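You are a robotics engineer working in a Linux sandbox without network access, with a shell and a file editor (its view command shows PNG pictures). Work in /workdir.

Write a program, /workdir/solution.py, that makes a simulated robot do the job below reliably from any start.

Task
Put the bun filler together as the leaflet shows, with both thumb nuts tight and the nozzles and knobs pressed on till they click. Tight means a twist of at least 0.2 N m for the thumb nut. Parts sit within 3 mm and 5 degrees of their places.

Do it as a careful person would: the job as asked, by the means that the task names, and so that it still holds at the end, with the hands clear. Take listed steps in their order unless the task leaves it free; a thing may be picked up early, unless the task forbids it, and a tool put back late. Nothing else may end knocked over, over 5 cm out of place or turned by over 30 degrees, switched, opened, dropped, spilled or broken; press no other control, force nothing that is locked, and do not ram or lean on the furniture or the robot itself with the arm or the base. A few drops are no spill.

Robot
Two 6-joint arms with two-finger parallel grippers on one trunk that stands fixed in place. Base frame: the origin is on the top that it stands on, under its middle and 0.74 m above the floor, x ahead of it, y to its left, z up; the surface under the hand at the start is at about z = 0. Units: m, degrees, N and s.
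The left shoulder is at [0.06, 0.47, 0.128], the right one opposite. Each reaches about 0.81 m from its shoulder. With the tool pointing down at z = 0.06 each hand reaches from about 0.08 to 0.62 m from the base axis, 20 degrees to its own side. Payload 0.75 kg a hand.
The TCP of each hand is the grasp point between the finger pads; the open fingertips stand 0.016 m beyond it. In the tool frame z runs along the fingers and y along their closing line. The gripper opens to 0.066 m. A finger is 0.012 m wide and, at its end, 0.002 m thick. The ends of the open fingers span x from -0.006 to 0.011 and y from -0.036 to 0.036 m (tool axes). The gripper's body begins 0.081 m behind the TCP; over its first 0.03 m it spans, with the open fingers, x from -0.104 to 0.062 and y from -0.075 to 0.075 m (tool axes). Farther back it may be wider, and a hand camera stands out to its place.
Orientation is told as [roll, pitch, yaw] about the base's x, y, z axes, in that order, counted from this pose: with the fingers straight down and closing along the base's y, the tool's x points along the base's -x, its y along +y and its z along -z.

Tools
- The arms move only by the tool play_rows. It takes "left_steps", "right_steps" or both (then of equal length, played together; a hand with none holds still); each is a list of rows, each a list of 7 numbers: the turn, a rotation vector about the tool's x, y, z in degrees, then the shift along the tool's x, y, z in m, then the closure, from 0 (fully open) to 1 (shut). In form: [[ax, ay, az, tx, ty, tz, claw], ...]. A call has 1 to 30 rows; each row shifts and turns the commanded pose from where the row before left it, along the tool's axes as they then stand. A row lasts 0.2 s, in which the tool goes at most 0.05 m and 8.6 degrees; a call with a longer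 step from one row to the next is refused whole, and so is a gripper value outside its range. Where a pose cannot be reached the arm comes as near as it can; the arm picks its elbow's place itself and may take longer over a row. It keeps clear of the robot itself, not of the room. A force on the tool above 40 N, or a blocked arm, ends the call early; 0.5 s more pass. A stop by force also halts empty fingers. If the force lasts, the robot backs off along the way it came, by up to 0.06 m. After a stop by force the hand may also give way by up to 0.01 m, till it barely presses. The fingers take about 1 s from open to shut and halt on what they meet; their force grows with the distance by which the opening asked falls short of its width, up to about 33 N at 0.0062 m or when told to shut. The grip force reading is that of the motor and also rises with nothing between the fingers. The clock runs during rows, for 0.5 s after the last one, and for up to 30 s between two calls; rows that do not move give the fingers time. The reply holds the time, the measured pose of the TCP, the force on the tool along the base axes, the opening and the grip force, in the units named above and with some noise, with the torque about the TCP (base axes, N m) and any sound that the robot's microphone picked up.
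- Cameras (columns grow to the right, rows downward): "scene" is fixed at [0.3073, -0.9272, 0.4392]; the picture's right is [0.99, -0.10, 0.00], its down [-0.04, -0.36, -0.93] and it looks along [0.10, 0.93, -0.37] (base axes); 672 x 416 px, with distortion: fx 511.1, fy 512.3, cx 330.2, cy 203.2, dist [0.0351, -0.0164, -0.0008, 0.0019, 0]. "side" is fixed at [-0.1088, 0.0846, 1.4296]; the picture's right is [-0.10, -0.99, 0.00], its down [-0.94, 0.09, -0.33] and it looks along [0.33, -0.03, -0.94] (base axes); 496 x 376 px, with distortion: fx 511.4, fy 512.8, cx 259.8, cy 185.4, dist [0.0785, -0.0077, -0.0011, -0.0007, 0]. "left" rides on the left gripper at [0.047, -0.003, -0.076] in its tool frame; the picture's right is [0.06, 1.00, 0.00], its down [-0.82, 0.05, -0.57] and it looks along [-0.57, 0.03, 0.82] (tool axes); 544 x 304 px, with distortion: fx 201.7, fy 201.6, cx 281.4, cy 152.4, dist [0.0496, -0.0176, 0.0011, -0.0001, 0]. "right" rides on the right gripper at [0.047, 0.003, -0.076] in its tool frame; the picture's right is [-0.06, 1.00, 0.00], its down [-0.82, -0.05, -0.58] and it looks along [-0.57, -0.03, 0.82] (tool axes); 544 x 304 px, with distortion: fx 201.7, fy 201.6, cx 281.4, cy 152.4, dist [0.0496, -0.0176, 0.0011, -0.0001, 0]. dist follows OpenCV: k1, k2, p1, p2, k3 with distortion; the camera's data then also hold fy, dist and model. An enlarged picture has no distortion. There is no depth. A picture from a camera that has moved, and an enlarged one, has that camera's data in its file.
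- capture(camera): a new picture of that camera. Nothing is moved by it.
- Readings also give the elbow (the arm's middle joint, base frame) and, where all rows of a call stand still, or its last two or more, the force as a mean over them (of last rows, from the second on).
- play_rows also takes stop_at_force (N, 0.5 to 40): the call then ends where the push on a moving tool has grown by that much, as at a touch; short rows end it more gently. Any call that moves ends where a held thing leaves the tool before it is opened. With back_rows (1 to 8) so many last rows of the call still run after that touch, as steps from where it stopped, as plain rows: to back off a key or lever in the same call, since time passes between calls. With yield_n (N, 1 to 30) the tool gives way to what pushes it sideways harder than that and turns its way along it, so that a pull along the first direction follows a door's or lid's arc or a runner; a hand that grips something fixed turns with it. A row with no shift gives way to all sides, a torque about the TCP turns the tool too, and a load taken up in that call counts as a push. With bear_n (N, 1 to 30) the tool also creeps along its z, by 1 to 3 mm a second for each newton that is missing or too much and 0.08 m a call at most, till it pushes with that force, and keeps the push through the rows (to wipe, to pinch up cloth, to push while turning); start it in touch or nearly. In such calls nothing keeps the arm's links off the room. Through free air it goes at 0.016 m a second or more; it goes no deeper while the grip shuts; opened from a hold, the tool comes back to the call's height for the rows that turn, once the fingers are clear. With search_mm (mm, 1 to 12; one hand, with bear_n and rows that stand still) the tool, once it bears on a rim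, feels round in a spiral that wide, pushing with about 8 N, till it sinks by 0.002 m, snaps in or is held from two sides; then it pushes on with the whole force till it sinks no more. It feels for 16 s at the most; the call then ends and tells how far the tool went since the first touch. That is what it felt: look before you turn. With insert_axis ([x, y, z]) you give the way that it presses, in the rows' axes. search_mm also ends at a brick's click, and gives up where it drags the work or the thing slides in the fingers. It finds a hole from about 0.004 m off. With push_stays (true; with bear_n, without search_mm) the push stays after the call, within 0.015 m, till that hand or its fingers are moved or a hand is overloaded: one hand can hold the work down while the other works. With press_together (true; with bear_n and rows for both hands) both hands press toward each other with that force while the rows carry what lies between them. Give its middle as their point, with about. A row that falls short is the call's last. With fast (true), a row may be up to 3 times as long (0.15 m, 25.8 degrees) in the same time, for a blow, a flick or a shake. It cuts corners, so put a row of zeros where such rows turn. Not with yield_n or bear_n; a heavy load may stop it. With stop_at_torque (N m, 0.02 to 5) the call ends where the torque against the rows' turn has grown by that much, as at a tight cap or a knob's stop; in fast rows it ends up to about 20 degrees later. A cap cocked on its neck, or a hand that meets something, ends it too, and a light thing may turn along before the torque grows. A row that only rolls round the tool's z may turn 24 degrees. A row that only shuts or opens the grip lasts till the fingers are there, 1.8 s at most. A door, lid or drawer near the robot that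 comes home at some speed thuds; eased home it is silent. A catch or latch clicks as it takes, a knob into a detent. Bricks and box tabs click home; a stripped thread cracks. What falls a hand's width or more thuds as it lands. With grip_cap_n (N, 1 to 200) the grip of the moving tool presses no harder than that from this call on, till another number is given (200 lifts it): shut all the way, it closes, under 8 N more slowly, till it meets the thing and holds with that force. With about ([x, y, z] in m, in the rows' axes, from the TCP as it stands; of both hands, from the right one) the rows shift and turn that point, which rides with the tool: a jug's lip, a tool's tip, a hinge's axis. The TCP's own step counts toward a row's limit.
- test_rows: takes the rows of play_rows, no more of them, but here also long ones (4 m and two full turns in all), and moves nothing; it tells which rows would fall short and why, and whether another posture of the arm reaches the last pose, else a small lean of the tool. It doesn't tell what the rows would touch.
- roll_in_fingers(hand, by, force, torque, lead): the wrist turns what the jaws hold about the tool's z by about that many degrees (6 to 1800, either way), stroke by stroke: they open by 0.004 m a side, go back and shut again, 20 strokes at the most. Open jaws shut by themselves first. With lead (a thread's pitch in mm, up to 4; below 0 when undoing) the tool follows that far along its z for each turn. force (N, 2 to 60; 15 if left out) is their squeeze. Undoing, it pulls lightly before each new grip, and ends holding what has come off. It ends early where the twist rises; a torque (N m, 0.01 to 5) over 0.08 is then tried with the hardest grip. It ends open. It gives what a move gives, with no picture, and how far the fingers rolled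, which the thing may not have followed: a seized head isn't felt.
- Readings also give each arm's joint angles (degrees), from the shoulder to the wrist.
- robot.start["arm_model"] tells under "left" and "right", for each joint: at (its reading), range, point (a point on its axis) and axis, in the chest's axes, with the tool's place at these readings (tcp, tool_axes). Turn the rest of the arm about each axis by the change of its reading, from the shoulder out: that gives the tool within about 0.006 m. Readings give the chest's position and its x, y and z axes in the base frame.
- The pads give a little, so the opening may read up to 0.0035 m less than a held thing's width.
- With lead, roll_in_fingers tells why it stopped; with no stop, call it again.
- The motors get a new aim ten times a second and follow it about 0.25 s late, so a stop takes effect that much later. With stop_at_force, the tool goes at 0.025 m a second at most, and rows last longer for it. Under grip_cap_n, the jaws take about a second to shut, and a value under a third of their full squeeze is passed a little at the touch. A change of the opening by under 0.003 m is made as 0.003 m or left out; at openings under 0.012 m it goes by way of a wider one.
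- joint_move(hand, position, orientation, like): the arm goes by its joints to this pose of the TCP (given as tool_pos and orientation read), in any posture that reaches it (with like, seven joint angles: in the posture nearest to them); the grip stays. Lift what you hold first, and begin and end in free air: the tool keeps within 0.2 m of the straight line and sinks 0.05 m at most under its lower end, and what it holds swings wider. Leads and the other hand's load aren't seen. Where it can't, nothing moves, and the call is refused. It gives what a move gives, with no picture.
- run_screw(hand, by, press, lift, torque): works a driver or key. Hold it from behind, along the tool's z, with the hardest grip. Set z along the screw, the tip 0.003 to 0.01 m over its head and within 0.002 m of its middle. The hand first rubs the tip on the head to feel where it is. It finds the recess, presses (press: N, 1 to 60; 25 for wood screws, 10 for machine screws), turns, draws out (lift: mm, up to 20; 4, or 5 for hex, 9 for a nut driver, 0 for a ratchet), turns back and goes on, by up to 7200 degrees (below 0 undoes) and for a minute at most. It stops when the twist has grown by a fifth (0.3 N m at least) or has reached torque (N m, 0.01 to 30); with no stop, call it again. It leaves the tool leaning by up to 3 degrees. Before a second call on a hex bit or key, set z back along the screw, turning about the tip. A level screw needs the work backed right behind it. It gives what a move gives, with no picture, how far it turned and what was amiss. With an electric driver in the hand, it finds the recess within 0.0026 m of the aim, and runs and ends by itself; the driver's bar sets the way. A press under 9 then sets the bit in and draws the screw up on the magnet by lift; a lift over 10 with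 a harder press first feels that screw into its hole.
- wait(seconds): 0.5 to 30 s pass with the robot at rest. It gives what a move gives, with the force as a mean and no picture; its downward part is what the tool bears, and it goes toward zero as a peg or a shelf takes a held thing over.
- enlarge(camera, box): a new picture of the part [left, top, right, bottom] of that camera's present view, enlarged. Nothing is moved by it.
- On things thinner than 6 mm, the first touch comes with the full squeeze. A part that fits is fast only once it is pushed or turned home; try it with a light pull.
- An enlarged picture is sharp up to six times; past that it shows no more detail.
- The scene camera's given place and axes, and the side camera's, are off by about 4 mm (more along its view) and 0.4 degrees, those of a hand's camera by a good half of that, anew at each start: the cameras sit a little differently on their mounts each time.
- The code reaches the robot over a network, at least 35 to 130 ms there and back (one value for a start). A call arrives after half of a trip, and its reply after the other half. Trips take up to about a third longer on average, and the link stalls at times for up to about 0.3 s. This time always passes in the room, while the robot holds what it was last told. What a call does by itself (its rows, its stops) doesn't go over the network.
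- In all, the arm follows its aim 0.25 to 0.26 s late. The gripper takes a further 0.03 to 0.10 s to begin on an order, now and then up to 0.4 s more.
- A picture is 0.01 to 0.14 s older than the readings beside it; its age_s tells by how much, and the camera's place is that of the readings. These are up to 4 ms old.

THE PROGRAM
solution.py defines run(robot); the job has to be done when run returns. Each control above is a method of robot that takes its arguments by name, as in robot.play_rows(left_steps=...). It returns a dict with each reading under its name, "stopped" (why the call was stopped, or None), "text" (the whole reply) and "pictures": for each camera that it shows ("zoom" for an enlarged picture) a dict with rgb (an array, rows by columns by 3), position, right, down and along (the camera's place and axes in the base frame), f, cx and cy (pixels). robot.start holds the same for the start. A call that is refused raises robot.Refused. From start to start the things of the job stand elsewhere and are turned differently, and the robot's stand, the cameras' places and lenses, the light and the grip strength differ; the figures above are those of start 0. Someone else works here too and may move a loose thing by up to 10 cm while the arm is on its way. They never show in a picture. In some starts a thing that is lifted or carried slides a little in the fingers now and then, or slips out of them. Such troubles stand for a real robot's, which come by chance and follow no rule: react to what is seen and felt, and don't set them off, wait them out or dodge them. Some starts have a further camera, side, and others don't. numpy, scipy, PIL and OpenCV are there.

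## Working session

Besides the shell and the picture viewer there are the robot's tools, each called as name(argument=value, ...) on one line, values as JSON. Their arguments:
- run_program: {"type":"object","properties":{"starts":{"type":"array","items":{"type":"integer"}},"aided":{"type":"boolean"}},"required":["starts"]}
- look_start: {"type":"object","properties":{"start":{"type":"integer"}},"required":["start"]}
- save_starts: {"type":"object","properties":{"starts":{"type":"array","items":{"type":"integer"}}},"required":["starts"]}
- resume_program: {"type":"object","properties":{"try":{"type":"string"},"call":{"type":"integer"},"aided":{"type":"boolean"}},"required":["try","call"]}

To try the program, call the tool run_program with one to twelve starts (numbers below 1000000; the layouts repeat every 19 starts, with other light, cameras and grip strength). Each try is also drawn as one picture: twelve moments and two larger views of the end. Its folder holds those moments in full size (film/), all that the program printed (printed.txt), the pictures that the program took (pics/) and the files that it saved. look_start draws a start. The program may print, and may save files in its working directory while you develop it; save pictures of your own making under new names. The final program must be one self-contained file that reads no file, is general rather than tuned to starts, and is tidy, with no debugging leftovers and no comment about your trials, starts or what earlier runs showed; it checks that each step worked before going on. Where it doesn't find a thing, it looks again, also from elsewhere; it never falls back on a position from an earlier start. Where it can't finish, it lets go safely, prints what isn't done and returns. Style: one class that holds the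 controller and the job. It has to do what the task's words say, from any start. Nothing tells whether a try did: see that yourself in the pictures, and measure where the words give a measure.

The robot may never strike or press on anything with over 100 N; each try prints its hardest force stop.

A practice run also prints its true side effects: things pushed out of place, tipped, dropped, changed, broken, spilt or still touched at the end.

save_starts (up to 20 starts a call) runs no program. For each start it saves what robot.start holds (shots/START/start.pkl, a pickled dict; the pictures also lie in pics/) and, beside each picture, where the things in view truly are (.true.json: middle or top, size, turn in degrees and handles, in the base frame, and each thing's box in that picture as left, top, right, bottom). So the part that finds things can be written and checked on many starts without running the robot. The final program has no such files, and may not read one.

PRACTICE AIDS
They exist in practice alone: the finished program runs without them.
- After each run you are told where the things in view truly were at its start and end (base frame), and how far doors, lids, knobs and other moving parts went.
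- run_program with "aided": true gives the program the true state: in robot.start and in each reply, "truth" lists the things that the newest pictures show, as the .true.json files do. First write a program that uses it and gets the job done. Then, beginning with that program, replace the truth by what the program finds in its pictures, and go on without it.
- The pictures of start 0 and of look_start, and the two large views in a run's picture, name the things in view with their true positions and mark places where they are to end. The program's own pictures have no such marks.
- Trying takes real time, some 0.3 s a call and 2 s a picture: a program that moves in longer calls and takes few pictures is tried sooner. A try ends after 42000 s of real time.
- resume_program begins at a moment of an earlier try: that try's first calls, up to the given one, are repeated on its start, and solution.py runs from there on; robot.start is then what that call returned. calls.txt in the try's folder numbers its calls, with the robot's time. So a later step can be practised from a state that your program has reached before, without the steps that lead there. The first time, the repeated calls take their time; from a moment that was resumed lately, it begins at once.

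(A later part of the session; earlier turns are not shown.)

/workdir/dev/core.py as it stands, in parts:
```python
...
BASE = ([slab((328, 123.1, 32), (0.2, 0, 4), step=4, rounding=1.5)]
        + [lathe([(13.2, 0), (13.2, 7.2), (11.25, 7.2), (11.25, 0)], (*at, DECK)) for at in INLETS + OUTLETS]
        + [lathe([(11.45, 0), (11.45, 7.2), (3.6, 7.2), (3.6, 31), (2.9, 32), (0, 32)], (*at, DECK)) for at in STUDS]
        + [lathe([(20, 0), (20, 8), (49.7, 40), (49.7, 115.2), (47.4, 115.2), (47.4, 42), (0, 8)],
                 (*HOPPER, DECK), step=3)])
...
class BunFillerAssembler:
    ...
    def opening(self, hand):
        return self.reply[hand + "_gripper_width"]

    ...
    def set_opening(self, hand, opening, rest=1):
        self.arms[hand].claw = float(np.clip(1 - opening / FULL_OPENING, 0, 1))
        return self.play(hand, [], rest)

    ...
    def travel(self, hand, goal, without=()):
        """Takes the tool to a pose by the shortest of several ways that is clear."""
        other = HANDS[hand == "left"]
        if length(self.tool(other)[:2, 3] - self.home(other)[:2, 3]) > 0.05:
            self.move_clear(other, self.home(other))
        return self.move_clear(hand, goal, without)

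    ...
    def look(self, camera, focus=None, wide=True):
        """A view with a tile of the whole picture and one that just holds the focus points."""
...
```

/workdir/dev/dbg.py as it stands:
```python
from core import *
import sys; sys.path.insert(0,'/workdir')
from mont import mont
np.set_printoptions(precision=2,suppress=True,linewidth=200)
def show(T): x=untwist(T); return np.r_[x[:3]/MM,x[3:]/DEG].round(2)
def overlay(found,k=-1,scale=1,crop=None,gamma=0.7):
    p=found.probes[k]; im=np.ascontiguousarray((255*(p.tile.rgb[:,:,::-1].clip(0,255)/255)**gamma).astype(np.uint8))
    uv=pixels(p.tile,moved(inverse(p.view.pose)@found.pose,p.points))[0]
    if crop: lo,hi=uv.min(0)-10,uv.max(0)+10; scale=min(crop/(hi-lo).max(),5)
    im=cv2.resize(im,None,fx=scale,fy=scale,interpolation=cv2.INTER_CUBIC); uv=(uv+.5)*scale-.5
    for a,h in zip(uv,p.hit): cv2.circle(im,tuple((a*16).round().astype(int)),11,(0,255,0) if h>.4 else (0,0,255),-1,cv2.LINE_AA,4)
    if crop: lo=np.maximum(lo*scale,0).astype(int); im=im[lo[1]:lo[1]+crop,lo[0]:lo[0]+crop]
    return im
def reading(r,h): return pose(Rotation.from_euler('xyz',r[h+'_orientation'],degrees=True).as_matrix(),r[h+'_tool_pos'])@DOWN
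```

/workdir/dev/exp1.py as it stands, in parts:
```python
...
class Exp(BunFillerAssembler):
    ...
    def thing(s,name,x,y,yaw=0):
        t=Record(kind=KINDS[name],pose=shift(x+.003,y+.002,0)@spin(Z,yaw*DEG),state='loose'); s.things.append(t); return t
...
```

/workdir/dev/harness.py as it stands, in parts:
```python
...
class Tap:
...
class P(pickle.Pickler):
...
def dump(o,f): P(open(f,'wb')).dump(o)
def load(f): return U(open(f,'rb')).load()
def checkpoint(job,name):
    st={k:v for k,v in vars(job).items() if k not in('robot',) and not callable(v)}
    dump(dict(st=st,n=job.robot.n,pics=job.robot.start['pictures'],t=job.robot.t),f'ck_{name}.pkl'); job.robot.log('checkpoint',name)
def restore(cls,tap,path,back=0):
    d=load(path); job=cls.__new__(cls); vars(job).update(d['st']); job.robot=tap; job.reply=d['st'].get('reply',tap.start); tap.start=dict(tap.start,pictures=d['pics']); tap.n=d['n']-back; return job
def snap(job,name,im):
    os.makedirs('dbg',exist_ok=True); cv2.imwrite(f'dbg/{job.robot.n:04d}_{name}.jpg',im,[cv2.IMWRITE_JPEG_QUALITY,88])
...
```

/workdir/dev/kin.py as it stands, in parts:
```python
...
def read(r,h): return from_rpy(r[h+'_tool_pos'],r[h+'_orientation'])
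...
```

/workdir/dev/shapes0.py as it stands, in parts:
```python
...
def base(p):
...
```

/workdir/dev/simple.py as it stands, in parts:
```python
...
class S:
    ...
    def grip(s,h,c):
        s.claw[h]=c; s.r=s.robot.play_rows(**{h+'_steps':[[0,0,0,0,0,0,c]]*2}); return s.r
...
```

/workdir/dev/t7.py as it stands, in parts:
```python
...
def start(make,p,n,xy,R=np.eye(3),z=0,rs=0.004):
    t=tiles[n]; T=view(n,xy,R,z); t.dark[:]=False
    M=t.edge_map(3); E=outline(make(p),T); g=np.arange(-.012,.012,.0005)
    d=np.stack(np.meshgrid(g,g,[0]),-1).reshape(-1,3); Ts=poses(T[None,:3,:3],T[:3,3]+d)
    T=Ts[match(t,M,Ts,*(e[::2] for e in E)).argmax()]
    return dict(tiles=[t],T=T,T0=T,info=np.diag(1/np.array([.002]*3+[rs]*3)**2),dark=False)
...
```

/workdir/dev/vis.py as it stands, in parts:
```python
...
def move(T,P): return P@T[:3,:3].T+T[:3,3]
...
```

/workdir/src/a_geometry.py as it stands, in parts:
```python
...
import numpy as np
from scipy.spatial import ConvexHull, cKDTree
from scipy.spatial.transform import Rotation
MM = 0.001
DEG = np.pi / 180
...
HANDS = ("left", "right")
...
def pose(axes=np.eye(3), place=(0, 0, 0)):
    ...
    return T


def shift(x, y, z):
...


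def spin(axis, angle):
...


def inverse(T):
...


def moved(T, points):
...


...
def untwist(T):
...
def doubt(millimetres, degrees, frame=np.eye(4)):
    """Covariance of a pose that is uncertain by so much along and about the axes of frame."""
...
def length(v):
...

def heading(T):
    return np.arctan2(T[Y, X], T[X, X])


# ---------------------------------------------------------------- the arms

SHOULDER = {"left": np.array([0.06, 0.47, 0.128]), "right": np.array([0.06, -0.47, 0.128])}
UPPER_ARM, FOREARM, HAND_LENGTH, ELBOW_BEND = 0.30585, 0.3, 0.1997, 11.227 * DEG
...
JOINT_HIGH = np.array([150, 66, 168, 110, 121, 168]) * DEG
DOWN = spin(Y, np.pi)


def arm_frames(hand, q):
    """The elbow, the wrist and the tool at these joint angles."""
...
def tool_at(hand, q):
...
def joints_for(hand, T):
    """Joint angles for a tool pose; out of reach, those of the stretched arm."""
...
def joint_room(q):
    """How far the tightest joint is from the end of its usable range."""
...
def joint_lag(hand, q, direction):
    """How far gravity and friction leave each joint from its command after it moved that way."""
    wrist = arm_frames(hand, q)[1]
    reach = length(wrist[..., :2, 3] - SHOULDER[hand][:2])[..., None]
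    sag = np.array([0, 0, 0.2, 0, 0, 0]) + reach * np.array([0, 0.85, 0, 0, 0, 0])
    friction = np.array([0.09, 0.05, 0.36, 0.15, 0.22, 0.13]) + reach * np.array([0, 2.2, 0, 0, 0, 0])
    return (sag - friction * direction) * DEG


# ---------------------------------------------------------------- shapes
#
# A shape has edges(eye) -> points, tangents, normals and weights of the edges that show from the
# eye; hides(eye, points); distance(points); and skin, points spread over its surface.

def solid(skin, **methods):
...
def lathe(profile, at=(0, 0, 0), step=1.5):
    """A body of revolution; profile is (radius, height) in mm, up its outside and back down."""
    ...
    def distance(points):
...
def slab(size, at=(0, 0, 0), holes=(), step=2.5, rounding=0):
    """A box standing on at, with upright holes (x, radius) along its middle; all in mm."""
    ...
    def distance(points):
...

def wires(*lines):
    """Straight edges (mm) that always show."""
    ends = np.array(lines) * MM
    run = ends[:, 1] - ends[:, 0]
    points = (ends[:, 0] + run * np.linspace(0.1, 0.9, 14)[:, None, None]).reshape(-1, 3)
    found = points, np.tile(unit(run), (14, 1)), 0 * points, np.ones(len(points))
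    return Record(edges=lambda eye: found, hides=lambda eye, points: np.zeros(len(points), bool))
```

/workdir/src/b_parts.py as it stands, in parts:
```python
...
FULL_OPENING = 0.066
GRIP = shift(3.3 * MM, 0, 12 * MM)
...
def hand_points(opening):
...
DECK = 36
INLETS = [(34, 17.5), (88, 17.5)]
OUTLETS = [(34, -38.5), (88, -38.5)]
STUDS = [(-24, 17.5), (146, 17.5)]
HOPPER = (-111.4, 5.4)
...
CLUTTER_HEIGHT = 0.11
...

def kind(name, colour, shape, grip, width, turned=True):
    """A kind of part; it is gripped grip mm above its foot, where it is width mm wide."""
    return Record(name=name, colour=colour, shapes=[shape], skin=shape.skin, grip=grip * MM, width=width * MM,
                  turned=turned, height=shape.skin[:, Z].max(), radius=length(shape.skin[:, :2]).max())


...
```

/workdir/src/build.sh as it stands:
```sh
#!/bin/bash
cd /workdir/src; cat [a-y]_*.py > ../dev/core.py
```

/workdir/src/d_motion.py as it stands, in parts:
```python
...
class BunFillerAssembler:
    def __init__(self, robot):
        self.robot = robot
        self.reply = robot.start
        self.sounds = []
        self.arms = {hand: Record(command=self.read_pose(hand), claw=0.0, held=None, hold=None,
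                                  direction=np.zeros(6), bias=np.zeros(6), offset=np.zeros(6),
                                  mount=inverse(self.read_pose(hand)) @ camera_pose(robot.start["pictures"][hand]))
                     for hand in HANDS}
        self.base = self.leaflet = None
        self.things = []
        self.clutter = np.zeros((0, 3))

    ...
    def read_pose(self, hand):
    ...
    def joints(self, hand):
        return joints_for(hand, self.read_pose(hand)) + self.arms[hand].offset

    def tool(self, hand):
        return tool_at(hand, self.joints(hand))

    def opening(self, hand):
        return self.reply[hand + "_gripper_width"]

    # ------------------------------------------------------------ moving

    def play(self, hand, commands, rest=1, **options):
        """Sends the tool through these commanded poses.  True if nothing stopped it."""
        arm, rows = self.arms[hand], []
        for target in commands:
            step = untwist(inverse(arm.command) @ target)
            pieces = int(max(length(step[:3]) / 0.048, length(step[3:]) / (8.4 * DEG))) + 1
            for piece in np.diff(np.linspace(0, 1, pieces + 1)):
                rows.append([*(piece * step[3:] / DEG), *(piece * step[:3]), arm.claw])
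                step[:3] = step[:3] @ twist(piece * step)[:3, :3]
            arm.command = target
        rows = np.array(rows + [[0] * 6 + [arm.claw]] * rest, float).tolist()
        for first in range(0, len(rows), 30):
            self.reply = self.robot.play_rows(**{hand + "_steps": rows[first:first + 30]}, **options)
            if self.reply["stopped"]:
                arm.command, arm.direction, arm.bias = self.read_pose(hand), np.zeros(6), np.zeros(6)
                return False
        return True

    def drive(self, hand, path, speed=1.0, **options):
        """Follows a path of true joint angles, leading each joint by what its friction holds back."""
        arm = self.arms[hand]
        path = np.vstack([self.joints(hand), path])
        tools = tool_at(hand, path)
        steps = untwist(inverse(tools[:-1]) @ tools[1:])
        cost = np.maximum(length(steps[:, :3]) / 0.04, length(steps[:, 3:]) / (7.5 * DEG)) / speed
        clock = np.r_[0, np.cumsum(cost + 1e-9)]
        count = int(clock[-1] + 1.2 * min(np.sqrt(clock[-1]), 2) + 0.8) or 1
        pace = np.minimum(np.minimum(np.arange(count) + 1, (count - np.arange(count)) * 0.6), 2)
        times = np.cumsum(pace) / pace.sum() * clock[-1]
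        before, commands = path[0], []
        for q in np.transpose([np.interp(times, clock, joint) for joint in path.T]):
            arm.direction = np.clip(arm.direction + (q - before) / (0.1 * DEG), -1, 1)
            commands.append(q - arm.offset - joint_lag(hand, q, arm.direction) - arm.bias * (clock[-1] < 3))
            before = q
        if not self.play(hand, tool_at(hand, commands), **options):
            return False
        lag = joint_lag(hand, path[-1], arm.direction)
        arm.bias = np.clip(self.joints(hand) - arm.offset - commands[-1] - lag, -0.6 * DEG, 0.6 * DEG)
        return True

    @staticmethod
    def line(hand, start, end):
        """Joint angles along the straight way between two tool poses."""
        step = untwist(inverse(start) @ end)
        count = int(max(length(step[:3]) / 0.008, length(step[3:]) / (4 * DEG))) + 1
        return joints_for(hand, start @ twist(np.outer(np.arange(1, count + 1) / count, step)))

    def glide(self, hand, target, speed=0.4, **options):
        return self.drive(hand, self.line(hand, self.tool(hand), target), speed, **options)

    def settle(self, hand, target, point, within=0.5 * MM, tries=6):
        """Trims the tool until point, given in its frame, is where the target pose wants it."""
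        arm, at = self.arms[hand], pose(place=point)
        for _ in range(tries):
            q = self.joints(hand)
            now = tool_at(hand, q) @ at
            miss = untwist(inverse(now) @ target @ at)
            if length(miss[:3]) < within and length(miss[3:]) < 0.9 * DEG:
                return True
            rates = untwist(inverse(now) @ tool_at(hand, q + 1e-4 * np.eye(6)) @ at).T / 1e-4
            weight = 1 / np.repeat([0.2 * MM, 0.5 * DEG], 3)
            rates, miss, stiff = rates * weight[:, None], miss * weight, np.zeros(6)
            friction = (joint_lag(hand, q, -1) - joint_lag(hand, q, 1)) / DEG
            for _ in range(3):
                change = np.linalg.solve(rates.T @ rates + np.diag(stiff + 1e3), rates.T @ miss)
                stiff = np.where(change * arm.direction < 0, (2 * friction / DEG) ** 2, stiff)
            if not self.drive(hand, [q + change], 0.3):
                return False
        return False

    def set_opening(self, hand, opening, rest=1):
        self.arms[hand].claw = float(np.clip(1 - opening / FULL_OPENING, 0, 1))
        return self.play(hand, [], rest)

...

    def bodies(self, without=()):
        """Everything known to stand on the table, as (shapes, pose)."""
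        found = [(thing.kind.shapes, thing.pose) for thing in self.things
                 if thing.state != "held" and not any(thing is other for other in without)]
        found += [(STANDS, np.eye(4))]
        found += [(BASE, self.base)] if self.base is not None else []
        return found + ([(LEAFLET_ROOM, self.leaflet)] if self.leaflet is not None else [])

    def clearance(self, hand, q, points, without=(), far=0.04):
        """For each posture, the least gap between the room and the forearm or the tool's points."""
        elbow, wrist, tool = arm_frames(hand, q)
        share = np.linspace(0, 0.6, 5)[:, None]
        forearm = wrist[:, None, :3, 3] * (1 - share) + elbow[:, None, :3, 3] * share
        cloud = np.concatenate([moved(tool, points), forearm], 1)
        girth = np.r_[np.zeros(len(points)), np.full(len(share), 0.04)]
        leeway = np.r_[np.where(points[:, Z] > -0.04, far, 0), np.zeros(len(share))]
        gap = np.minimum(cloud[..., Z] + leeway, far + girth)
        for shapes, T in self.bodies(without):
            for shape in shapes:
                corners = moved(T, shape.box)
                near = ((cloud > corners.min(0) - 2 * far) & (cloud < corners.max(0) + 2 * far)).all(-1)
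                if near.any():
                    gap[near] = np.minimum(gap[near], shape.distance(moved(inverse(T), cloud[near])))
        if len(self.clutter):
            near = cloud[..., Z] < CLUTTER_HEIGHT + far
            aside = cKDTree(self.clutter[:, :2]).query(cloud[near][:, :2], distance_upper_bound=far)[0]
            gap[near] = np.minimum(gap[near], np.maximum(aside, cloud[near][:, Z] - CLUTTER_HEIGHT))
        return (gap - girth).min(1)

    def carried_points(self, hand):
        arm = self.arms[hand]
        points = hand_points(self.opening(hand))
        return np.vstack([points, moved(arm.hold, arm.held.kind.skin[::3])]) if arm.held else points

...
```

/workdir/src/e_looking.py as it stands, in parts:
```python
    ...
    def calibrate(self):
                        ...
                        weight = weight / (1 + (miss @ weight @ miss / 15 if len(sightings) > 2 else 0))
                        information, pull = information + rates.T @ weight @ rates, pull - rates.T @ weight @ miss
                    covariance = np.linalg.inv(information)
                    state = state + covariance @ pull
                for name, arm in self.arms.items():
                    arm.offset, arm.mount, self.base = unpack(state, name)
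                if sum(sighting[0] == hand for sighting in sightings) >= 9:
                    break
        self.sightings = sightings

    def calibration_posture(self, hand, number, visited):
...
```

```bash
cd /workdir; python - <<'E'
p='src/a_geometry.py'; s=open(p).read()
s=s.replace("from scipy.spatial import ConvexHull, cKDTree","from scipy.sparse.csgraph import dijkstra\nfrom scipy.spatial import ConvexHull, cKDTree")
s=s.replace('''def heading(T):
    return np.arctan2(T[Y, X], T[X, X])
''','''def heading(T):
    return np.arctan2(T[Y, X], T[X, X])


def lift(height):
    return shift(0, 0, height)
''')
s=s.replace('''DOWN = spin(Y, np.pi)
''','''JOINT_STIFFNESS = np.array([43, 265, 227, 10.4, 37, 10.4])
DOWN = spin(Y, np.pi)
''')
s=s.replace('''    return (sag - friction * direction) * DEG
''','''    return (sag - friction * direction) * DEG


def joint_give(hand, q, point):
    """How far each joint's command has to run ahead for the tool's point to push down with 1 N."""
    heights = tool_at(hand, q + 1e-4 * np.eye(7, 6))[:, Z] @ np.r_[point, 1]
    return (heights[6] - heights[:6]) / 1e-4 / JOINT_STIFFNESS
''')
s=s.replace('''def wires(*lines):''','''def placed(shape, T):
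    """A shape as one of several that are fitted to a picture together."""
    back, axes = inverse(T), T[:3, :3].T

    def edges(eye):
        points, tangents, normals, weights = shape.edges(moved(back, eye[None])[0])
        return moved(T, points), tangents @ axes, normals @ axes, weights

    def hides(eye, points):
        return shape.hides(moved(back, eye[None])[0], moved(back, points))

    return Record(edges=edges, hides=hides)


def wires(*lines):''')
open(p,'w').write(s)

p='src/d_motion.py'; s=open(p).read()
s=s.replace("direction=np.zeros(6), bias=np.zeros(6), offset","direction=np.zeros(6), drift=np.zeros(3), offset")
s=s.replace("arm.command, arm.direction, arm.bias = self.read_pose(hand), np.zeros(6), np.zeros(6)","arm.command, arm.direction = self.read_pose(hand), np.zeros(6)")
a=s.index("    def drive("); b=s.index("    @staticmethod\n    def line")
s=s[:a]+'''    def follow(self, hand, postures, push=0, **options):
        """Goes through true joint angles, leading each joint by what friction holds back.

        With a push (N), the joints are also led by what they give when the tool bears down so hard.
        """
        arm, before, commands = self.arms[hand], self.joints(hand), []
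        for q in postures:
            arm.direction = np.clip(arm.direction + (q - before) / (0.1 * DEG), -1, 1)
            give = joint_give(hand, q, self.tip(hand))
            if push:
                arm.direction = np.where(np.abs(give) > 0.03 * DEG, np.sign(give), arm.direction)
            commands.append(q - arm.offset - joint_lag(hand, q, arm.direction) + push * give)
            before = q
        return self.play(hand, shift(*-arm.drift) @ tool_at(hand, commands), **options)

    def drive(self, hand, path, speed=1.0, free=True, **options):
        """Follows a path of joint angles smoothly; in free air it learns from where it ends."""
        arm = self.arms[hand]
        path = np.vstack([self.joints(hand), path])
        tools = tool_at(hand, path)
        steps = untwist(inverse(tools[:-1]) @ tools[1:])
        cost = np.maximum(length(steps[:, :3]) / 0.04, length(steps[:, 3:]) / (7.5 * DEG)) / speed
        clock = np.r_[0, np.cumsum(cost + 1e-9)]
        count = int(clock[-1] + 1.2 * min(np.sqrt(clock[-1]), 2) + 0.8) or 1
        pace = np.minimum(np.minimum(np.arange(count) + 1, (count - np.arange(count)) * 0.6), 2)
        times = np.cumsum(pace) / pace.sum() * clock[-1]
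        if not self.follow(hand, np.transpose([np.interp(times, clock, joint) for joint in path.T]), **options):
            return False
        if free:
            miss = (self.tool(hand) - tools[-1])[:3] @ np.r_[self.tip(hand), 1]
            arm.drift = np.clip(arm.drift + 0.5 * miss.clip(-4 * MM, 4 * MM), -12 * MM, 12 * MM)
        return True

'''+s[b:]
a=s.index("    def settle("); b=s.index("    def set_opening")
s=s[:a]+'''    def settle(self, hand, target, within, tries=5):
        """Glides to a pose and trims it until the tip is within so many mm, across and up."""
        for _ in range(tries):
            if not self.glide(hand, target):
                return False
            miss = (self.tool(hand) - target)[:3] @ np.r_[self.tip(hand), 1] / MM
            if length(miss[:2]) < within[0] and abs(miss[Z]) < within[1]:
                return True
        return False

'''+s[b:]
s=s.replace('''    # ------------------------------------------------------------ moving
''','''    def held_pose(self, hand):
        return self.tool(hand) @ self.arms[hand].hold

    def tip(self, hand):
        """The point of the tool that leads: the foot of what it holds, else the grip."""
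        arm = self.arms[hand]
        return (arm.hold if arm.held else GRIP)[:3, 3]

    # ------------------------------------------------------------ moving
''')
s=s.replace("        self.sounds = []\n","")
s=s.replace('''        found = [(thing.kind.shapes, thing.pose) for thing in self.things
                 if thing.state != "held" and not any(thing is other for other in without)]
''','''        found = [(thing.kind.shapes, self.pose_of(thing)) for thing in self.things
                 if thing.state != "held" and not any(thing is other for other in without)]
''')
s=s.replace('''    def bodies(self, without=()):''','''    def pose_of(self, thing):
        return self.base @ thing.pose if thing.state == "seated" else thing.pose

    def bodies(self, without=()):''')
open(p,'w').write(s)
p='src/e_looking.py'; s=open(p).read()
s=s.replace("        self.sightings = sightings\n","")
open(p,'w').write(s)

p='src/b_parts.py'; s=open(p).read()
a=s.index("def kind(")
s=s[:a]+'''def kind(name, colour, shape, grip, width, rests=(0, 90, 180), turned=True):
    """A kind of part.  It is gripped grip mm above its foot, where it is width mm wide, and it can
    rest on a table with its axis leaning by so many degrees."""
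    leans = spin(Y, np.array(rests) * DEG)
    return Record(name=name, colour=colour, shapes=[shape], skin=shape.skin, grip=grip * MM, width=width * MM,
                  turned=turned, height=shape.box[:, Z].max(), radius=length(shape.skin[:, :2]).max(),
                  stances=lift(-moved(leans, shape.skin)[..., Z].min(1)) @ leans,
                  holds=lift(grip * MM) @ spin(Y, -np.arange(-170, 181, 10) * DEG) @ DOWN @ inverse(GRIP))


VALVE = lathe([(0, 0), (9.4, 0), (9.9, 0.5), (9.9, 8), (5.9, 8), (5.9, 21), (4.9, 22), (0, 22)], step=1)
KINDS = {k.name: k for k in (
    kind("inlet valve", "red", VALVE, 16, 11.8, (0, 107, 180)),
    kind("outlet valve", "blue", VALVE, 16, 11.8, (0, 107, 180)),
    kind("barrel", "steel", lathe([(14.4, 0), (23, 0), (23, 7), (18.5, 7), (18.5, 69), (17.5, 70), (14.4, 70),
                                   (14.4, 0)]), 52, 37, (0, 94.2, 180)),
    kind("clamp plate", "green", slab((200, 56, 9), holes=[(-85, 5), (-27, 19.5), (27, 19.5), (85, 5)]),
         7, 56, (0,), turned=False),
    kind("thumb nut", "yellow", lathe([(4.25, 0), (10, 0), (10, 8.3), (13.85, 8.3), (13.85, 20.7), (12.5, 22),
                                       (4.25, 22), (4.25, 0)], step=1), 16, 28),
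    kind("piston", "white", lathe([(0, 0), (13.9, 0), (13.9, 12.5), (7, 12.5), (7, 63.5), (4, 63.5), (4, 87),
                                   (3, 88), (0, 88)]), 57, 14, (0, 97.6)),
    kind("rod guide", "yellow", lathe([(7.5, 0), (13.7, 0), (13.7, 6), (18.4, 6), (18.4, 16), (7.5, 16),
                                       (7.5, 0)]), 12.5, 36.8),
    kind("push bar", "black", slab((100, 26, 14), holes=[(-27, 5), (27, 5)]), 8, 26, (0,), turned=False),
    kind("knob", "red", lathe([(0, 0), (10.4, 0), (10.4, 14.7), (7, 18), (0, 18)], step=1), 9.5, 20.8),
    kind("nozzle", "white", lathe([(0, 24), (14.3, 24), (14.3, 0), (17.9, 0), (17.9, 27), (5.9, 35), (3.4, 35),
                                   (2.9, 68), (0, 68)]), 16, 35.8, (0, 90, 110.3)),
    kind("lid", "white", lathe([(0, 0), (47, 0), (47, 7.5), (52, 7.5), (52, 11), (10.5, 11), (11.9, 33.6),
                                (10, 36), (0, 36)], step=2.5), 23, 22.6, (0,)),
)}


def steps(name, places, height, gates, finish="set", mate=None):
    """Steps of the leaflet: the part's foot ends height mm up, and on its way down it has to enter
    something at each of the gates.  The mate is the kind of part that it enters first."""
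    return [Record(kind=KINDS[name], seat=shift(x * MM, y * MM, height * MM), finish=finish, mate=mate,
                   gates=[(gate - height) * MM for gate in gates]) for x, y in places]


MIDDLE = [tuple(np.mean(INLETS, 0))]
STEPS = (steps("inlet valve", INLETS, DECK, [44]) + steps("outlet valve", OUTLETS, DECK, [44])
         + steps("barrel", INLETS, DECK, [58, 44])
         + steps("clamp plate", MIDDLE, 43, [106, 68], mate="barrel")
         + steps("thumb nut", STUDS, 52, [68], "screw")
         + steps("piston", INLETS, 58, [106], mate="barrel")
         + steps("rod guide", INLETS, 100, [146, 121.5, 106], mate="piston")
         + steps("push bar", MIDDLE, 122, [146], mate="piston")
         + steps("knob", INLETS, 136, [146], "press", mate="piston")
         + steps("nozzle", OUTLETS, DECK, [58, 44], "press")
         + steps("lid", [HOPPER], 143.5, [151]))
'''
open(p,'w').write(s)
E
cat > src/g_planning.py <<'E'

    # ------------------------------------------------------------ choosing grasps
    #
    # A site is a pose of the part, with the heights that it is lifted through there.  A hold is a
    # hand and the angle between that hand and the part's axis; it stays the same during a move.

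    @staticmethod
    def site(kind, place, heights=(0, 0.025), care=1.0, swing=0):
        turns = np.arange(0, 360, 15 if kind.turned else 180) * DEG
        tools = place @ spin(Z, turns)[:, None] @ kind.holds
        tilt = np.arctan2(-tools[..., Z, X], -tools[..., Z, Z]) / DEG
        usable = (tilt > -45) & (tilt < 55) & (np.abs(tools[..., Z, Y]) < 0.1)
        around = pose(place=place[:3, 3])
        ways = lift(np.array(heights))[:, None] @ around @ spin(Z, np.unique([-swing, 0, swing])) @ inverse(around)
        ways = ways.reshape(-1, 4, 4)
        costs = np.full((2, *usable.shape), np.inf)
        for cost, hand in zip(costs, HANDS):
            q = joints_for(hand, ways[:, None] @ tools[usable])
            strain = (np.maximum(42 - q[..., 2].min(0) / DEG, 0) / 12) ** 2 + (np.abs(q[..., 5]).max(0) / 2.4) ** 4
            strain += np.maximum(8 - joint_room(q).min(0) / DEG, 0) ** 2 / 25
            strain += care * (np.where(tilt[usable] < 0, 1.5, 1) * (tilt[usable] - 3) / 22) ** 2
            cost[usable] = np.where(joint_room(q).min(0) > 1 * DEG, 1 + strain, np.inf)
        return Record(place=place, tools=tools, ways=ways, costs=costs, checked={})

    def best_grasp(self, thing, site, hold):
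        """The cost and the tool pose of the best way to have that hold at that site."""
        side, lean = divmod(hold, len(thing.kind.holds))
        costs, hand = site.costs[side, :, lean], HANDS[side]
        points = hand_points(min(thing.kind.width + 0.012, FULL_OPENING))
        best = np.inf, None
        for turn in np.argsort(costs):
            if costs[turn] >= best[0]:
                break
            tools = site.ways @ site.tools[turn, lean]
            gap = self.clearance(hand, joints_for(hand, tools), points, [thing]).min()
            if gap > 1.5 * MM and moved(tools[0], points)[:, Z].min() > 0.8 * MM:
                cost = costs[turn] + (max(0.014 - gap, 0) / 0.007) ** 2
                best = min(best, (cost, site.tools[turn, lean]), key=lambda option: option[0])
        return best

    def free_places(self, thing, stance, count=14):
        """Poses, well spread over the table, where the thing could be put down with room around it."""
        kind = thing.kind
        turns = np.arange(0, 360 if kind.turned else 180, 30) if stance[Z, Z] ** 2 < 0.9 or not kind.turned else [0]
        middle = shift(*-moved(stance, kind.skin).mean(0) * (1, 1, 0)) @ stance
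        spots = np.array([(x, y, 0) for x in np.arange(0.13, 0.5, 0.025) for y in np.arange(-0.4, 0.41, 0.025)])
        places = pose(place=spots)[:, None] @ spin(Z, np.array(turns) * DEG) @ middle
        outline = kind.skin[::len(kind.skin) // 40]
        room = self.gaps(moved(places, outline), [thing], 0.06).min(-1)
        merit = np.minimum(room.max(1), 0.05) - 0.1 * length(spots - (0.26, 0, 0))
        found = []
        for _ in range(count):
            best = merit.argmax()
            found += list(places[best, room[best] > max(0.016, min(room[best].max() - 0.01, 0.035))])
            merit[length(spots - spots[best]) < 0.07] = -np.inf
        return found

    def seat_site(self, step):
        heights = np.linspace(0, step.gates[0] + 0.022, 4)
        return self.site(step.kind, self.base @ step.seat, heights, 1.5 if step.finish == "set" else 3,
                         20 * DEG * (step.finish == "screw"))

    def plan(self, thing, step):
        """The first move on the cheapest way to the seat, straight or by way of the table."""
        kind = thing.kind
        sites = [self.site(kind, thing.pose, (0, 0.025, 0.05)), self.seat_site(step)]
        best = self.cheapest_way(thing, sites)
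        if best is None or best.cost > 6.5:
            nearness = kind.stances[:, Z, Z] - thing.pose[Z, Z]
            sites += [self.site(kind, place) for stance in kind.stances[nearness > -0.1]
                      for place in self.free_places(thing, stance)]
            best = self.cheapest_way(thing, sites)
        return best

    def cheapest_way(self, thing, sites):
        count = len(sites)
        costs = np.array([site.costs.min(1).ravel() for site in sites])
        while True:
            for number, site in enumerate(sites):
                for hold, (cost, _) in site.checked.items():
                    costs[number, hold] = cost
            graph = np.zeros((count + costs.shape[1],) * 2)
            graph[:count, count:] = np.where(np.isfinite(costs), costs, 0)
            total, after = dijkstra(graph, directed=False, indices=1, return_predecessors=True)
            if not np.isfinite(total[0]):
                return None
            way = [0]
            while way[-1] != 1:
                way.append(after[way[-1]])
            links = [(sites[min(pair)], max(pair) - count) for pair in zip(way, way[1:])]
            if all(hold in site.checked for site, hold in links):
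                (source, hold), (target, _) = links[:2]
                return Record(thing=thing, cost=total[0], hand=HANDS[hold // len(thing.kind.holds)],
                              take=source.checked[hold][1], put=target.checked[hold][1],
                              place=None if target is sites[1] else target.place)
            for site, hold in links:
                if hold not in site.checked:
                    site.checked[hold] = self.best_grasp(thing, site, hold)
E
python - <<'E'
p='/workdir/src/d_motion.py'; s=open(p).read()
a=s.index("    def clearance("); b=s.index("    def carried_points")
s=s[:a]+'''    def gaps(self, cloud, without=(), far=0.04):
        """How far each point is from all that stands on the table, up to far."""
        gap = np.full(cloud.shape[:-1], far)
        low, high = cloud.reshape(-1, 3).min(0) - far, cloud.reshape(-1, 3).max(0) + far
        for shapes, T in self.bodies(without):
            for shape in shapes:
                corners = moved(T, shape.box)
                if (corners.min(0) < high).all() and (corners.max(0) > low).all():
                    near = ((cloud > corners.min(0) - far) & (cloud < corners.max(0) + far)).all(-1)
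                    gap[near] = np.minimum(gap[near], shape.distance(moved(inverse(T), cloud[near])))
        if len(self.clutter):
            near = cloud[..., Z] < CLUTTER_HEIGHT + far
            aside = cKDTree(self.clutter[:, :2]).query(cloud[near][:, :2], distance_upper_bound=far)[0]
            gap[near] = np.minimum(gap[near], np.maximum(aside, cloud[near][:, Z] - CLUTTER_HEIGHT))
        return gap

    def clearance(self, hand, q, points, without=()):
        """For each posture, the least gap between the room and the forearm or the tool's points."""
        elbow, wrist, tool = arm_frames(hand, q)
        share = np.linspace(0, 0.6, 5)[:, None]
        forearm = wrist[:, None, :3, 3] * (1 - share) + elbow[:, None, :3, 3] * share
        cloud = moved(tool, points)
        return np.min([self.gaps(cloud, without).min(1), cloud[:, points[:, Z] < -0.04, Z].min(1),
                       self.gaps(forearm, without, 0.08).min(1) - 0.04], 0)

'''+s[b:]
open(p,'w').write(s)
E
cat > dev/t24.py <<'E'
from harness import *
import json,glob
NAMES={'pump barrel':'barrel','hopper lid':'lid'}
def truth_job(n):
    st=pickle.load(open(f'/workdir/shots/{n}/start.pkl','rb'))
    job=BunFillerAssembler(Record(start=st))
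    for f in glob.glob(f'/workdir/shots/{n}/pics/*scene*.true.json'): T=json.load(open(f))['things']
    for t in T:
        c=t['centre']; P=shift(c[0],c[1],0)@spin(Z,t['yaw']*DEG)
        if t['name']=='filler base': job.base=P; continue
        k=KINDS[NAMES.get(t['name'],t['name'])]
        if k.name=='nozzle' and t['size'][2]<.05: P=P@shift(-.034,0,0)@k.stances[1]
        job.things.append(Record(kind=k,pose=P,state='loose'))
    job.leaflet=shift(job.base[0,3]+.145,job.base[1,3]-.03,0)
    return job
if __name__=='__main__':
  for n in map(int,sys.argv[1:]):
    job=truth_job(n); out=[]
    for step in STEPS:
        c=[t for t in job.things if t.kind is step.kind and t.state=='loose']
        if not c: job.things.append(Record(kind=step.kind,pose=step.seat,state='seated')); continue
        t=c[0]; t0=time.time(); msg=step.kind.name[:7]+':'
        for i in range(4):
            m=job.plan(t,step)
            if m is None: msg+='NONE'; break
            tl=lambda T:int(round(np.arctan2(-T[2,0],-T[2,2])/DEG))
            msg+=f'{m.hand[0]}{tl(m.take)}/{tl(m.put)}({m.cost:.0f})'
            if m.place is None: break
            t.pose=m.place
        t.pose=step.seat; t.state='seated'; out.append(msg+(f'[{time.time()-t0:.0f}s]' if time.time()-t0>1.5 else ''))
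    print(n,' '.join(out))
E
bash src/build.sh; cd dev; python t24.py 0 1 2 3
```

```text
0 inlet v:l20/20(6) inlet v:r0/0(4) outlet :r0/0(4) outlet :r0/0(4) barrel:l20/20(3) barrel:l0/0(4)r0/0(2) clamp p:r10/10(3) thumb n:r0/0(10)l0/0(8) piston:r30/30(8) piston:r10/10(4) rod gui:r10/10(4) rod gui:r10/10(6) push ba:l0/0(4)r10/10(2) nozzle:r10/10(4) lid:l0/0(2)
1 inlet v:l20/20(7) inlet v:r0/0(4) outlet :r0/0(4) outlet :r0/0(4) barrel:l10/10(2) barrel:l20/20(4) clamp p:l20/20(4) thumb n:r10/10(8) piston:r10/10(4) piston:r20/20(6) rod gui:r10/10(3) rod gui:r10/10(3) push ba:l20/20(4) nozzle:r10/10(4) lid:l0/0(2)
2 inlet v:l20/20(6) inlet v:r10/10(6) outlet :r10/10(4) outlet :r20/20(6) barrel:r10/10(2) barrel:l20/20(3) clamp p:l0/0(5)r10/10(3) thumb n:r10/10(5) piston:r10/10(4) piston:r20/20(5) rod gui:r10/10(3) rod gui:r20/20(5) push ba:l0/0(6)r20/20(4) nozzle:NONE lid:l0/0(4)r0/0(2)
3 inlet v:r0/0(4) inlet v:r0/0(4) outlet :r0/0(4) outlet :r20/20(6) barrel:l30/30(6) barrel:l0/0(4)r0/0(2) clamp p:l0/0(4)r0/0(2) thumb n:r10/10(4) piston:r20/20(5) piston:r0/0(3) rod gui:r10/10(3) rod gui:r0/0(3) push ba:l0/0(4)r0/0(2) nozzle:r10/10(4) lid:l0/0(2)
```

```bash
cd /workdir; cat > src/h_handling.py <<'E'

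    # ------------------------------------------------------------ measuring parts

    def locate(self, hand, thing, millimetres):
        """Looks at a thing on the table and corrects its pose.  False if it is not there."""
        kind = thing.kind
        corners = moved(thing.pose, kind.shapes[0].box)
        view = self.look(hand, np.vstack([corners + millimetres * MM, corners - millimetres * MM]), wide=False)
        spread = table_doubt(kind, thing.pose, millimetres)
        found = seek(view, kind.shapes, thing.pose, spread, self.bodies([thing]))
        if found.quality < 0.35:
            return False
        thing.pose = at_rest(kind, found.pose)
        return True

    def measure_hold(self, hand, view):
        """Corrects where the held part sits in the fingers."""
        arm = self.arms[hand]
        kind, pads = arm.held.kind, inverse(arm.hold) @ GRIP
        found = fit(view, kind.shapes, self.held_pose(hand), doubt((1.2, 0.5, 1.2), (0.7, 2, 0.7), pads))
        slid = seek(view, kind.shapes, self.held_pose(hand), doubt((3, 0.5, 4), (1, 7, 1), pads))
        found = slid if slid.quality > found.quality + 0.06 else found
        if found.quality > 0.3:
            arm.hold = inverse(self.tool(hand)) @ found.pose
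        return found.quality > 0.3

    def seated(self):
        return [thing for thing in self.things if thing.state == "seated"]

    def measure_seat(self, hand, step, view):
        """Where the step's seat is, from the filler as it stands and from the parts that lead there."""
        arm, seated = self.arms[hand], self.seated()
        filler = BASE + [placed(thing.kind.shapes[0], thing.pose) for thing in seated]
        others = [(thing.kind.shapes, thing.pose) for thing in self.things if thing.state == "loose"]
        held = [(arm.held.kind.shapes, self.held_pose(hand))] if arm.held else []
        found = seek(view, filler, self.base, doubt(2, 0.4, step.seat), others + held)
        if found.quality < 0.2:
            return None
        seat, tops = pose(self.base[:3, :3], (found.pose @ step.seat)[:3, 3]), []
        seat = seat @ spin(Z, heading(inverse(self.base) @ found.pose))
        for mate in seated:
            if mate.kind.name == step.mate and length((mate.pose - step.seat)[:2, 3]) < 0.03:
                expected = found.pose @ mate.pose
                bodies = [(thing.kind.shapes, found.pose @ thing.pose) for thing in seated if thing is not mate]
                seen = fit(view, mate.kind.shapes, expected, doubt((0.7, 0.7, 0.2), 0.5), bodies + held)
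                tops.append((inverse(seat) @ seen.pose @ lift(mate.kind.height))[:2, 3])
        if tops:
            turn = np.arctan((tops[1] - tops[0])[Y] / (tops[1] - tops[0])[X]) if len(tops) == 2 else 0
            seat = seat @ shift(*np.mean(tops, 0), 0) @ spin(Z, turn)
        return seat

    def line_up(self, hand, step):
        """Measures the held part and its seat in one picture; gives the seat."""
        kind = step.kind
        corners = kind.shapes[0].box * (1.2, 1.2, 1)
        mouth = self.base @ step.seat @ lift(step.gates[-1])
        view = self.look(hand, np.vstack([moved(self.held_pose(hand), corners), moved(mouth, corners * (1, 1, 0))]))
        self.check_hold(hand)
        self.measure_hold(hand, view)
        seat = self.measure_seat(hand, step, view)
        if seat is None:
            raise RuntimeError("the filler's base is not where it was")
        return seat

    # ------------------------------------------------------------ handling parts

    def check_hold(self, hand):
        arm = self.arms[hand]
        if abs(self.opening(hand) + 1.3 * MM - arm.held.kind.width) > 3.5 * MM:
            name, arm.held.state, arm.held = arm.held.kind.name, "lost", None
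            raise RuntimeError(f"the {name} is not between the fingers")

    def pick(self, move):
        hand, thing, kind = move.hand, move.thing, move.thing.kind
        arm, grasp, expected = self.arms[hand], inverse(thing.pose) @ move.take, thing.pose
        top = moved(thing.pose, kind.skin)[:, Z].max() - (move.take @ GRIP)[Z, 3]
        self.set_opening(hand, kind.width + 0.013)
        self.travel(hand, lift(top + 0.04) @ move.take)
        if not self.locate(hand, thing, 6):
            thing.state = "lost"
            raise RuntimeError(f"the {kind.name} is not where it was")
        self.settle(hand, lift(top + 0.009) @ thing.pose @ grasp, (2, 3), 3)
        self.locate(hand, thing, 1.5)
        self.settle(hand, thing.pose @ grasp, (1.8, 1.3))
        self.set_opening(hand, 0, 2)
        hold = inverse(self.tool(hand)) @ thing.pose
        arm.hold = shift(0, -(hold @ lift(kind.grip))[Y, 3], 0) @ hold
        arm.held, thing.state = thing, "held"
        self.glide(hand, lift(0.025) @ self.tool(hand))
        self.check_hold(hand)
        self.measure_hold(hand, self.look(hand, moved(self.held_pose(hand), kind.shapes[0].box), wide=False))

    def holding_at(self, hand, place, like):
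        """The tool pose that has the held part at place, turned as nearly as may be like that pose."""
        arm = self.arms[hand]
        turn = heading(inverse(place) @ like @ arm.hold)
        if not arm.held.kind.turned:
            turn = np.round(turn / np.pi) * np.pi
        return place @ spin(Z, turn) @ inverse(arm.hold)

    def height(self, hand, place):
        return self.held_pose(hand)[Z, 3] - place[Z, 3]

    def release(self, hand, state, place):
        """Opens the fingers and lifts them clear of the part."""
        arm = self.arms[hand]
        thing, top = arm.held, moved(self.held_pose(hand), arm.held.kind.skin)[:, Z].max()
        self.glide(hand, self.tool(hand), free=False)
        self.set_opening(hand, thing.kind.width + 0.011, 2)
        thing.state, thing.pose, arm.held = state, place, None
        self.glide(hand, lift(top + 0.02 - (self.tool(hand) @ GRIP)[Z, 3]) @ self.tool(hand))

    def put_down(self, move):
        hand = move.hand
        self.travel(hand, lift(0.02) @ self.holding_at(hand, move.place, move.put))
        self.check_hold(hand)
        self.measure_hold(hand, self.look(hand, moved(self.held_pose(hand), move.thing.kind.shapes[0].box), False))
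        self.glide(hand, lift(-2.5 * MM) @ self.holding_at(hand, move.place, move.put), 0.2, free=False)
        self.release(hand, "loose", at_rest(move.thing.kind, self.held_pose(hand)))

    def stir(self, hand, target, radius):
        """Rubs the held part round a small circle while it bears lightly on what stops it."""
        angle = np.arange(1, 13) * np.pi / 3
        radii = radius * np.minimum(np.arange(12)[::-1] / 3, 1)
        circle = shift(radii * np.cos(angle), radii * np.sin(angle), 0) @ target
        self.follow(hand, joints_for(hand, circle), push=1)

    def sink(self, hand, seat, like, level):
        """Lowers the held part to a height over its seat.  False if something holds it up."""
        home = self.holding_at(hand, seat, like)
        while self.height(hand, seat) > max(level, 0) + 2.5 * MM:
            before = self.height(hand, seat)
            goal = max(before - 0.014, level)
            self.glide(hand, lift(goal) @ home, 0.25, free=False)
            if self.height(hand, seat) > max(goal, 0) + 2.5 * MM:
                before = self.height(hand, seat)
                self.stir(hand, lift(max(before - 5 * MM, level)) @ home, 1.5 * MM)
                if self.height(hand, seat) > max(before - 1.5 * MM, max(level, 0) + 2.5 * MM):
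                    return False
        return True

    def insert(self, move, step):
        """Brings the held part over its seat and works it through every gate on the way down."""
        hand, random = move.hand, np.random.default_rng(0)
        self.travel(hand, lift(step.gates[0] + 0.022) @ self.holding_at(hand, self.base @ step.seat, move.put))
        seat = self.line_up(hand, step)
        for gate in step.gates:
            for attempt in range(24):
                aim = shift(*random.normal(size=2) * min(attempt // 3, 3) * 0.4 * MM, 0) @ seat
                self.settle(hand, lift(gate + 4 * MM) @ self.holding_at(hand, aim, move.put), (1.3, 2.5), 3)
                if self.sink(hand, aim, move.put, gate - 6 * MM):
                    break
                self.glide(hand, lift(gate + 0.014) @ self.holding_at(hand, seat, move.put), free=False)
                if attempt % 2:
                    seat = self.line_up(hand, step)
            else:
                raise RuntimeError(f"the {step.kind.name} does not go in")
        return seat
E
cat >> src/c_vision.py <<'E'


def table_doubt(kind, T, millimetres):
    """Covariance of a part that rests on the table about so many mm from T."""
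    round_from_above = kind.turned and abs(T[Z, Z]) > 0.9
    level = inverse(T) @ pose(place=(T @ lift(kind.height / 2))[:3, 3])
    return doubt((millimetres, millimetres, 1.5), (0.5, 0.5, 0.05 if round_from_above else millimetres), level)


def at_rest(kind, T):
    """The resting pose nearest to T that has the part's grip in the same place."""
    stance = kind.stances[np.abs(kind.stances[:, Z, Z] - T[Z, Z]).argmin()]
    if not kind.turned:
        stance = spin(Z, heading(T)) @ stance
    elif abs(stance[Z, Z]) < 0.9:
        stance = spin(Z, np.arctan2(T[Y, Z], T[X, Z])) @ stance
    return pose(stance[:3, :3], (T @ lift(kind.grip))[:3, 3]) @ lift(-kind.grip)
E
bash src/build.sh
cat >> dev/harness.py <<'E'
import functools,inspect
class Traced(BunFillerAssembler):
    """Logs what the job does."""
    snaps=True
    def log(s,*a): s.robot.log(*a)
    def trace(s):
        s.__dict__.setdefault('moves',[]); f0=core.__dict__.setdefault('_fit0',core.fit); s0=core.__dict__.setdefault('_seek0',core.seek); depth=[0]
        def note(f,guess,tag):
            who=inspect.stack(0)[2].function
            if who in('find_standing','calibrate','measure_mount') or who not in SNAP: return
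            s.log('  ',who,tag,f'q{f.quality:.2f} e{f.extent:.0f}',show(inverse(guess)@f.pose).round(1))
            if s.snaps and f.probes: snap(s,who+'_'+tag,overlay(f))
        def fit(view,shapes,guess,*a,**k):
            f=f0(view,shapes,guess,*a,**k)
            if not depth[0]: note(f,guess,'fit')
            return f
        def seek(view,shapes,guess,*a,**k):
            depth[0]+=1
            try: f=s0(view,shapes,guess,*a,**k)
            finally: depth[0]-=1
            note(f,guess,'seek'); return f
        core.fit,core.seek=fit,seek
    def drive(s,hand,path,speed=1.0,free=True,**o):
        a=s.arms[hand]; r=dict(h=hand,q0=s.joints(hand),goal=np.array(path[-1]),d0=a.direction.copy(),drift=a.drift.copy(),free=free,t0=s.robot.t,tip=s.tip(hand),held=a.held.kind.name if a.held else None,off=a.offset.copy())
        ok=super().drive(hand,path,speed,free,**o)
        r.update(q=s.joints(hand),d=a.direction.copy(),cmd=a.command.copy(),t=s.robot.t,ok=ok); s.moves.append(r); return ok
    def play(s,hand,*a,**k):
        ok=super().play(hand,*a,**k)
        x=[l for l in s.reply['text'].split('\n') if l and not l.startswith(('left','right','chest','time'))]
        if x: s.log('TEXT',x)
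        return ok
    def where(s,hand,seat): return show(inverse(seat)@s.held_pose(hand))[:3].round(1),'F',s.reply[hand+'_force']
    def settle(s,hand,target,*a,**k):
        n=s.robot.n; ok=super().settle(hand,target,*a,**k); s.log('   settle',ok,s.robot.n-n,((s.tool(hand)-target)[:3]@np.r_[s.tip(hand),1]/MM).round(1)); return ok
    def sink(s,hand,seat,like,level,*a,**k):
        s._seat=seat; ok=super().sink(hand,seat,like,level,*a,**k); s.log('  sink',level/MM,ok,*s.where(hand,seat)); return ok
    def stir(s,hand,*a,**k):
        s.log('   stir from',*s.where(hand,s._seat)); return super().stir(hand,*a,**k)
    def plan(s,thing,step):
        m=super().plan(thing,step); tl=lambda T:int(round(np.arctan2(-T[2,0],-T[2,2])/DEG))
        s.log('PLAN',thing.kind.name,(thing.pose[:3,3]/MM).round(),None if m is None else f'{m.hand} {tl(m.take)}/{tl(m.put)} cost {m.cost:.1f} to {"seat" if m.place is None else (m.place[:3,3]/MM).round()}'); return m
    def measure_hold(s,hand,view):
        ok=super().measure_hold(hand,view); a=s.arms[hand]
        s.log('   hold',ok,(a.hold@lift(a.held.kind.grip))[:3,3].round(4)/MM,'axis',(np.arcsin(a.hold[:2,2])/DEG).round(1),'w',s.opening(hand)/MM); return ok
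SNAP=('locate','measure_hold','measure_seat')
E
cat > dev/exp2.py <<'E'
from harness import *
class Exp(Traced):
    def add(s,name,x,y,yaw=0,stance=0):
        k=KINDS[name]; s.things.append(Record(kind=k,pose=shift(x+.003,y+.002,0)@spin(Z,yaw*DEG)@(shift(-.034,0,0) if stance else np.eye(4))@k.stances[stance],state='loose'))
    def seed(s):
        for a in s.arms.values(): a.drift=np.zeros(3)
        for a in (('inlet valve',.282,.111),('inlet valve',.323,-.285),('outlet valve',.475,-.188),('outlet valve',.444,-.332),('barrel',.193,.233),('barrel',.245,.395),('piston',.638,-.284),('piston',.156,-.262),('rod guide',.47,-.263),('rod guide',.513,-.074),('clamp plate',.17,.075,67),('push bar',.381,.266,-153),('lid',.585,.338),('thumb nut',.34,-.228),('nozzle',.169,-.168,114,1)): s.add(*a)
    def do(s,i):
        step=STEPS[i]; s.log('STEP',i,step.kind.name)
        while True:
            m=min((m for t in s.things if t.kind is step.kind and t.state=='loose' for m in [s.plan(t,step)] if m),key=lambda m:m.cost)
            s.pick(m)
            if m.place is None: break
            s.put_down(m)
        seat=s.insert(m,step)
        if step.finish=='set':
            s.sink(m.hand,seat,m.put,-3*MM); s.release(m.hand,'seated',step.seat)
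            snap(s,'done',s.look(m.hand,moved(seat,step.kind.shapes[0].box*1.5),False).tiles[0].pic['rgb'][:,:,::-1])
        return m,seat
    def main(s):
        s.seed()
        for i in range(7): s.do(i); checkpoint(s,i)
E
cat > solution.py <<'E'
import sys; sys.path.insert(0,'/workdir/dev')
from harness import *
from exp2 import *
def run(robot):
    tap=Tap(robot); job=restore(Exp,tap,"/workdir/runs/010_start0/ck_cal.pkl",1); job.trace()
    try: job.main()
    except Exception: tap.log(traceback.format_exc())
    dump(job.moves,'moves.pkl')
E
```

```text
(no output)
```

resume_program(try="010_start0", call=111)

```text
start 0: the program ran to its end; ended at 358 s after 163 calls; force stops 0; side effects: none; picture: runs/019_start0/film.png
truly, at the start (base frame, m): filler base middle [0.404, 0.005, 0.076], turned -90.0 degrees; inlet valve middle [0.282, 0.111, 0.011], turned -2.0 degrees; outlet valve middle [0.475, -0.188, 0.011], turned 172.0 degrees; pump barrel middle [0.193, 0.233, 0.035], turned -137.0 degrees; piston middle [0.638, -0.284, 0.044], turned 81.0 degrees; rod guide middle [0.47, -0.263, 0.008], turned 119.0 degrees; inlet valve middle [0.323, -0.285, 0.011], turned 68.0 degrees; outlet valve middle [0.444, -0.332, 0.011], turned -169.0 degrees; pump barrel middle [0.245, 0.395, 0.035], turned -36.0 degrees; piston middle [0.156, -0.262, 0.044], turned -156.0 degrees; rod guide middle [0.513, -0.074, 0.008], turned -97.0 degrees; clamp plate middle [0.17, 0.075, 0.005], turned 67.0 degrees; push bar middle [0.381, 0.266, 0.007], turned -153.0 degrees; hopper lid middle [0.585, 0.338, 0.018], turned 109.0 degrees; thumb nut middle [0.34, -0.228, 0.011], turned 26.0 degrees; nozzle middle [0.169, -0.168, 0.018], turned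 114.0 degrees
truly, at the end (base frame, m): filler base middle [0.404, 0.005, 0.076], turned -90.0 degrees; inlet valve middle [0.423, -0.082, 0.05], turned -17.0 degrees; outlet valve middle [0.367, -0.083, 0.048], turned 125.0 degrees; pump barrel middle [0.421, -0.028, 0.071], turned -136.0 degrees; piston middle [0.638, -0.284, 0.044], turned 81.0 degrees; rod guide middle [0.47, -0.263, 0.008], turned 119.0 degrees; inlet valve middle [0.422, -0.028, 0.049], turned 84.0 degrees; outlet valve middle [0.366, -0.028, 0.05], turned -139.0 degrees; pump barrel middle [0.422, -0.082, 0.071], turned -106.0 degrees; piston middle [0.156, -0.262, 0.044], turned -156.0 degrees; rod guide middle [0.513, -0.074, 0.008], turned -97.0 degrees; clamp plate middle [0.171, 0.075, 0.005], turned 66.0 degrees; push bar middle [0.381, 0.266, 0.007], turned -153.0 degrees; hopper lid middle [0.585, 0.338, 0.018], turned 109.0 degrees; thumb nut middle [0.34, -0.228, 0.011], turned 26.0 degrees; nozzle middle [0.169, -0.168, 0.018], turned 114.0 degrees
```

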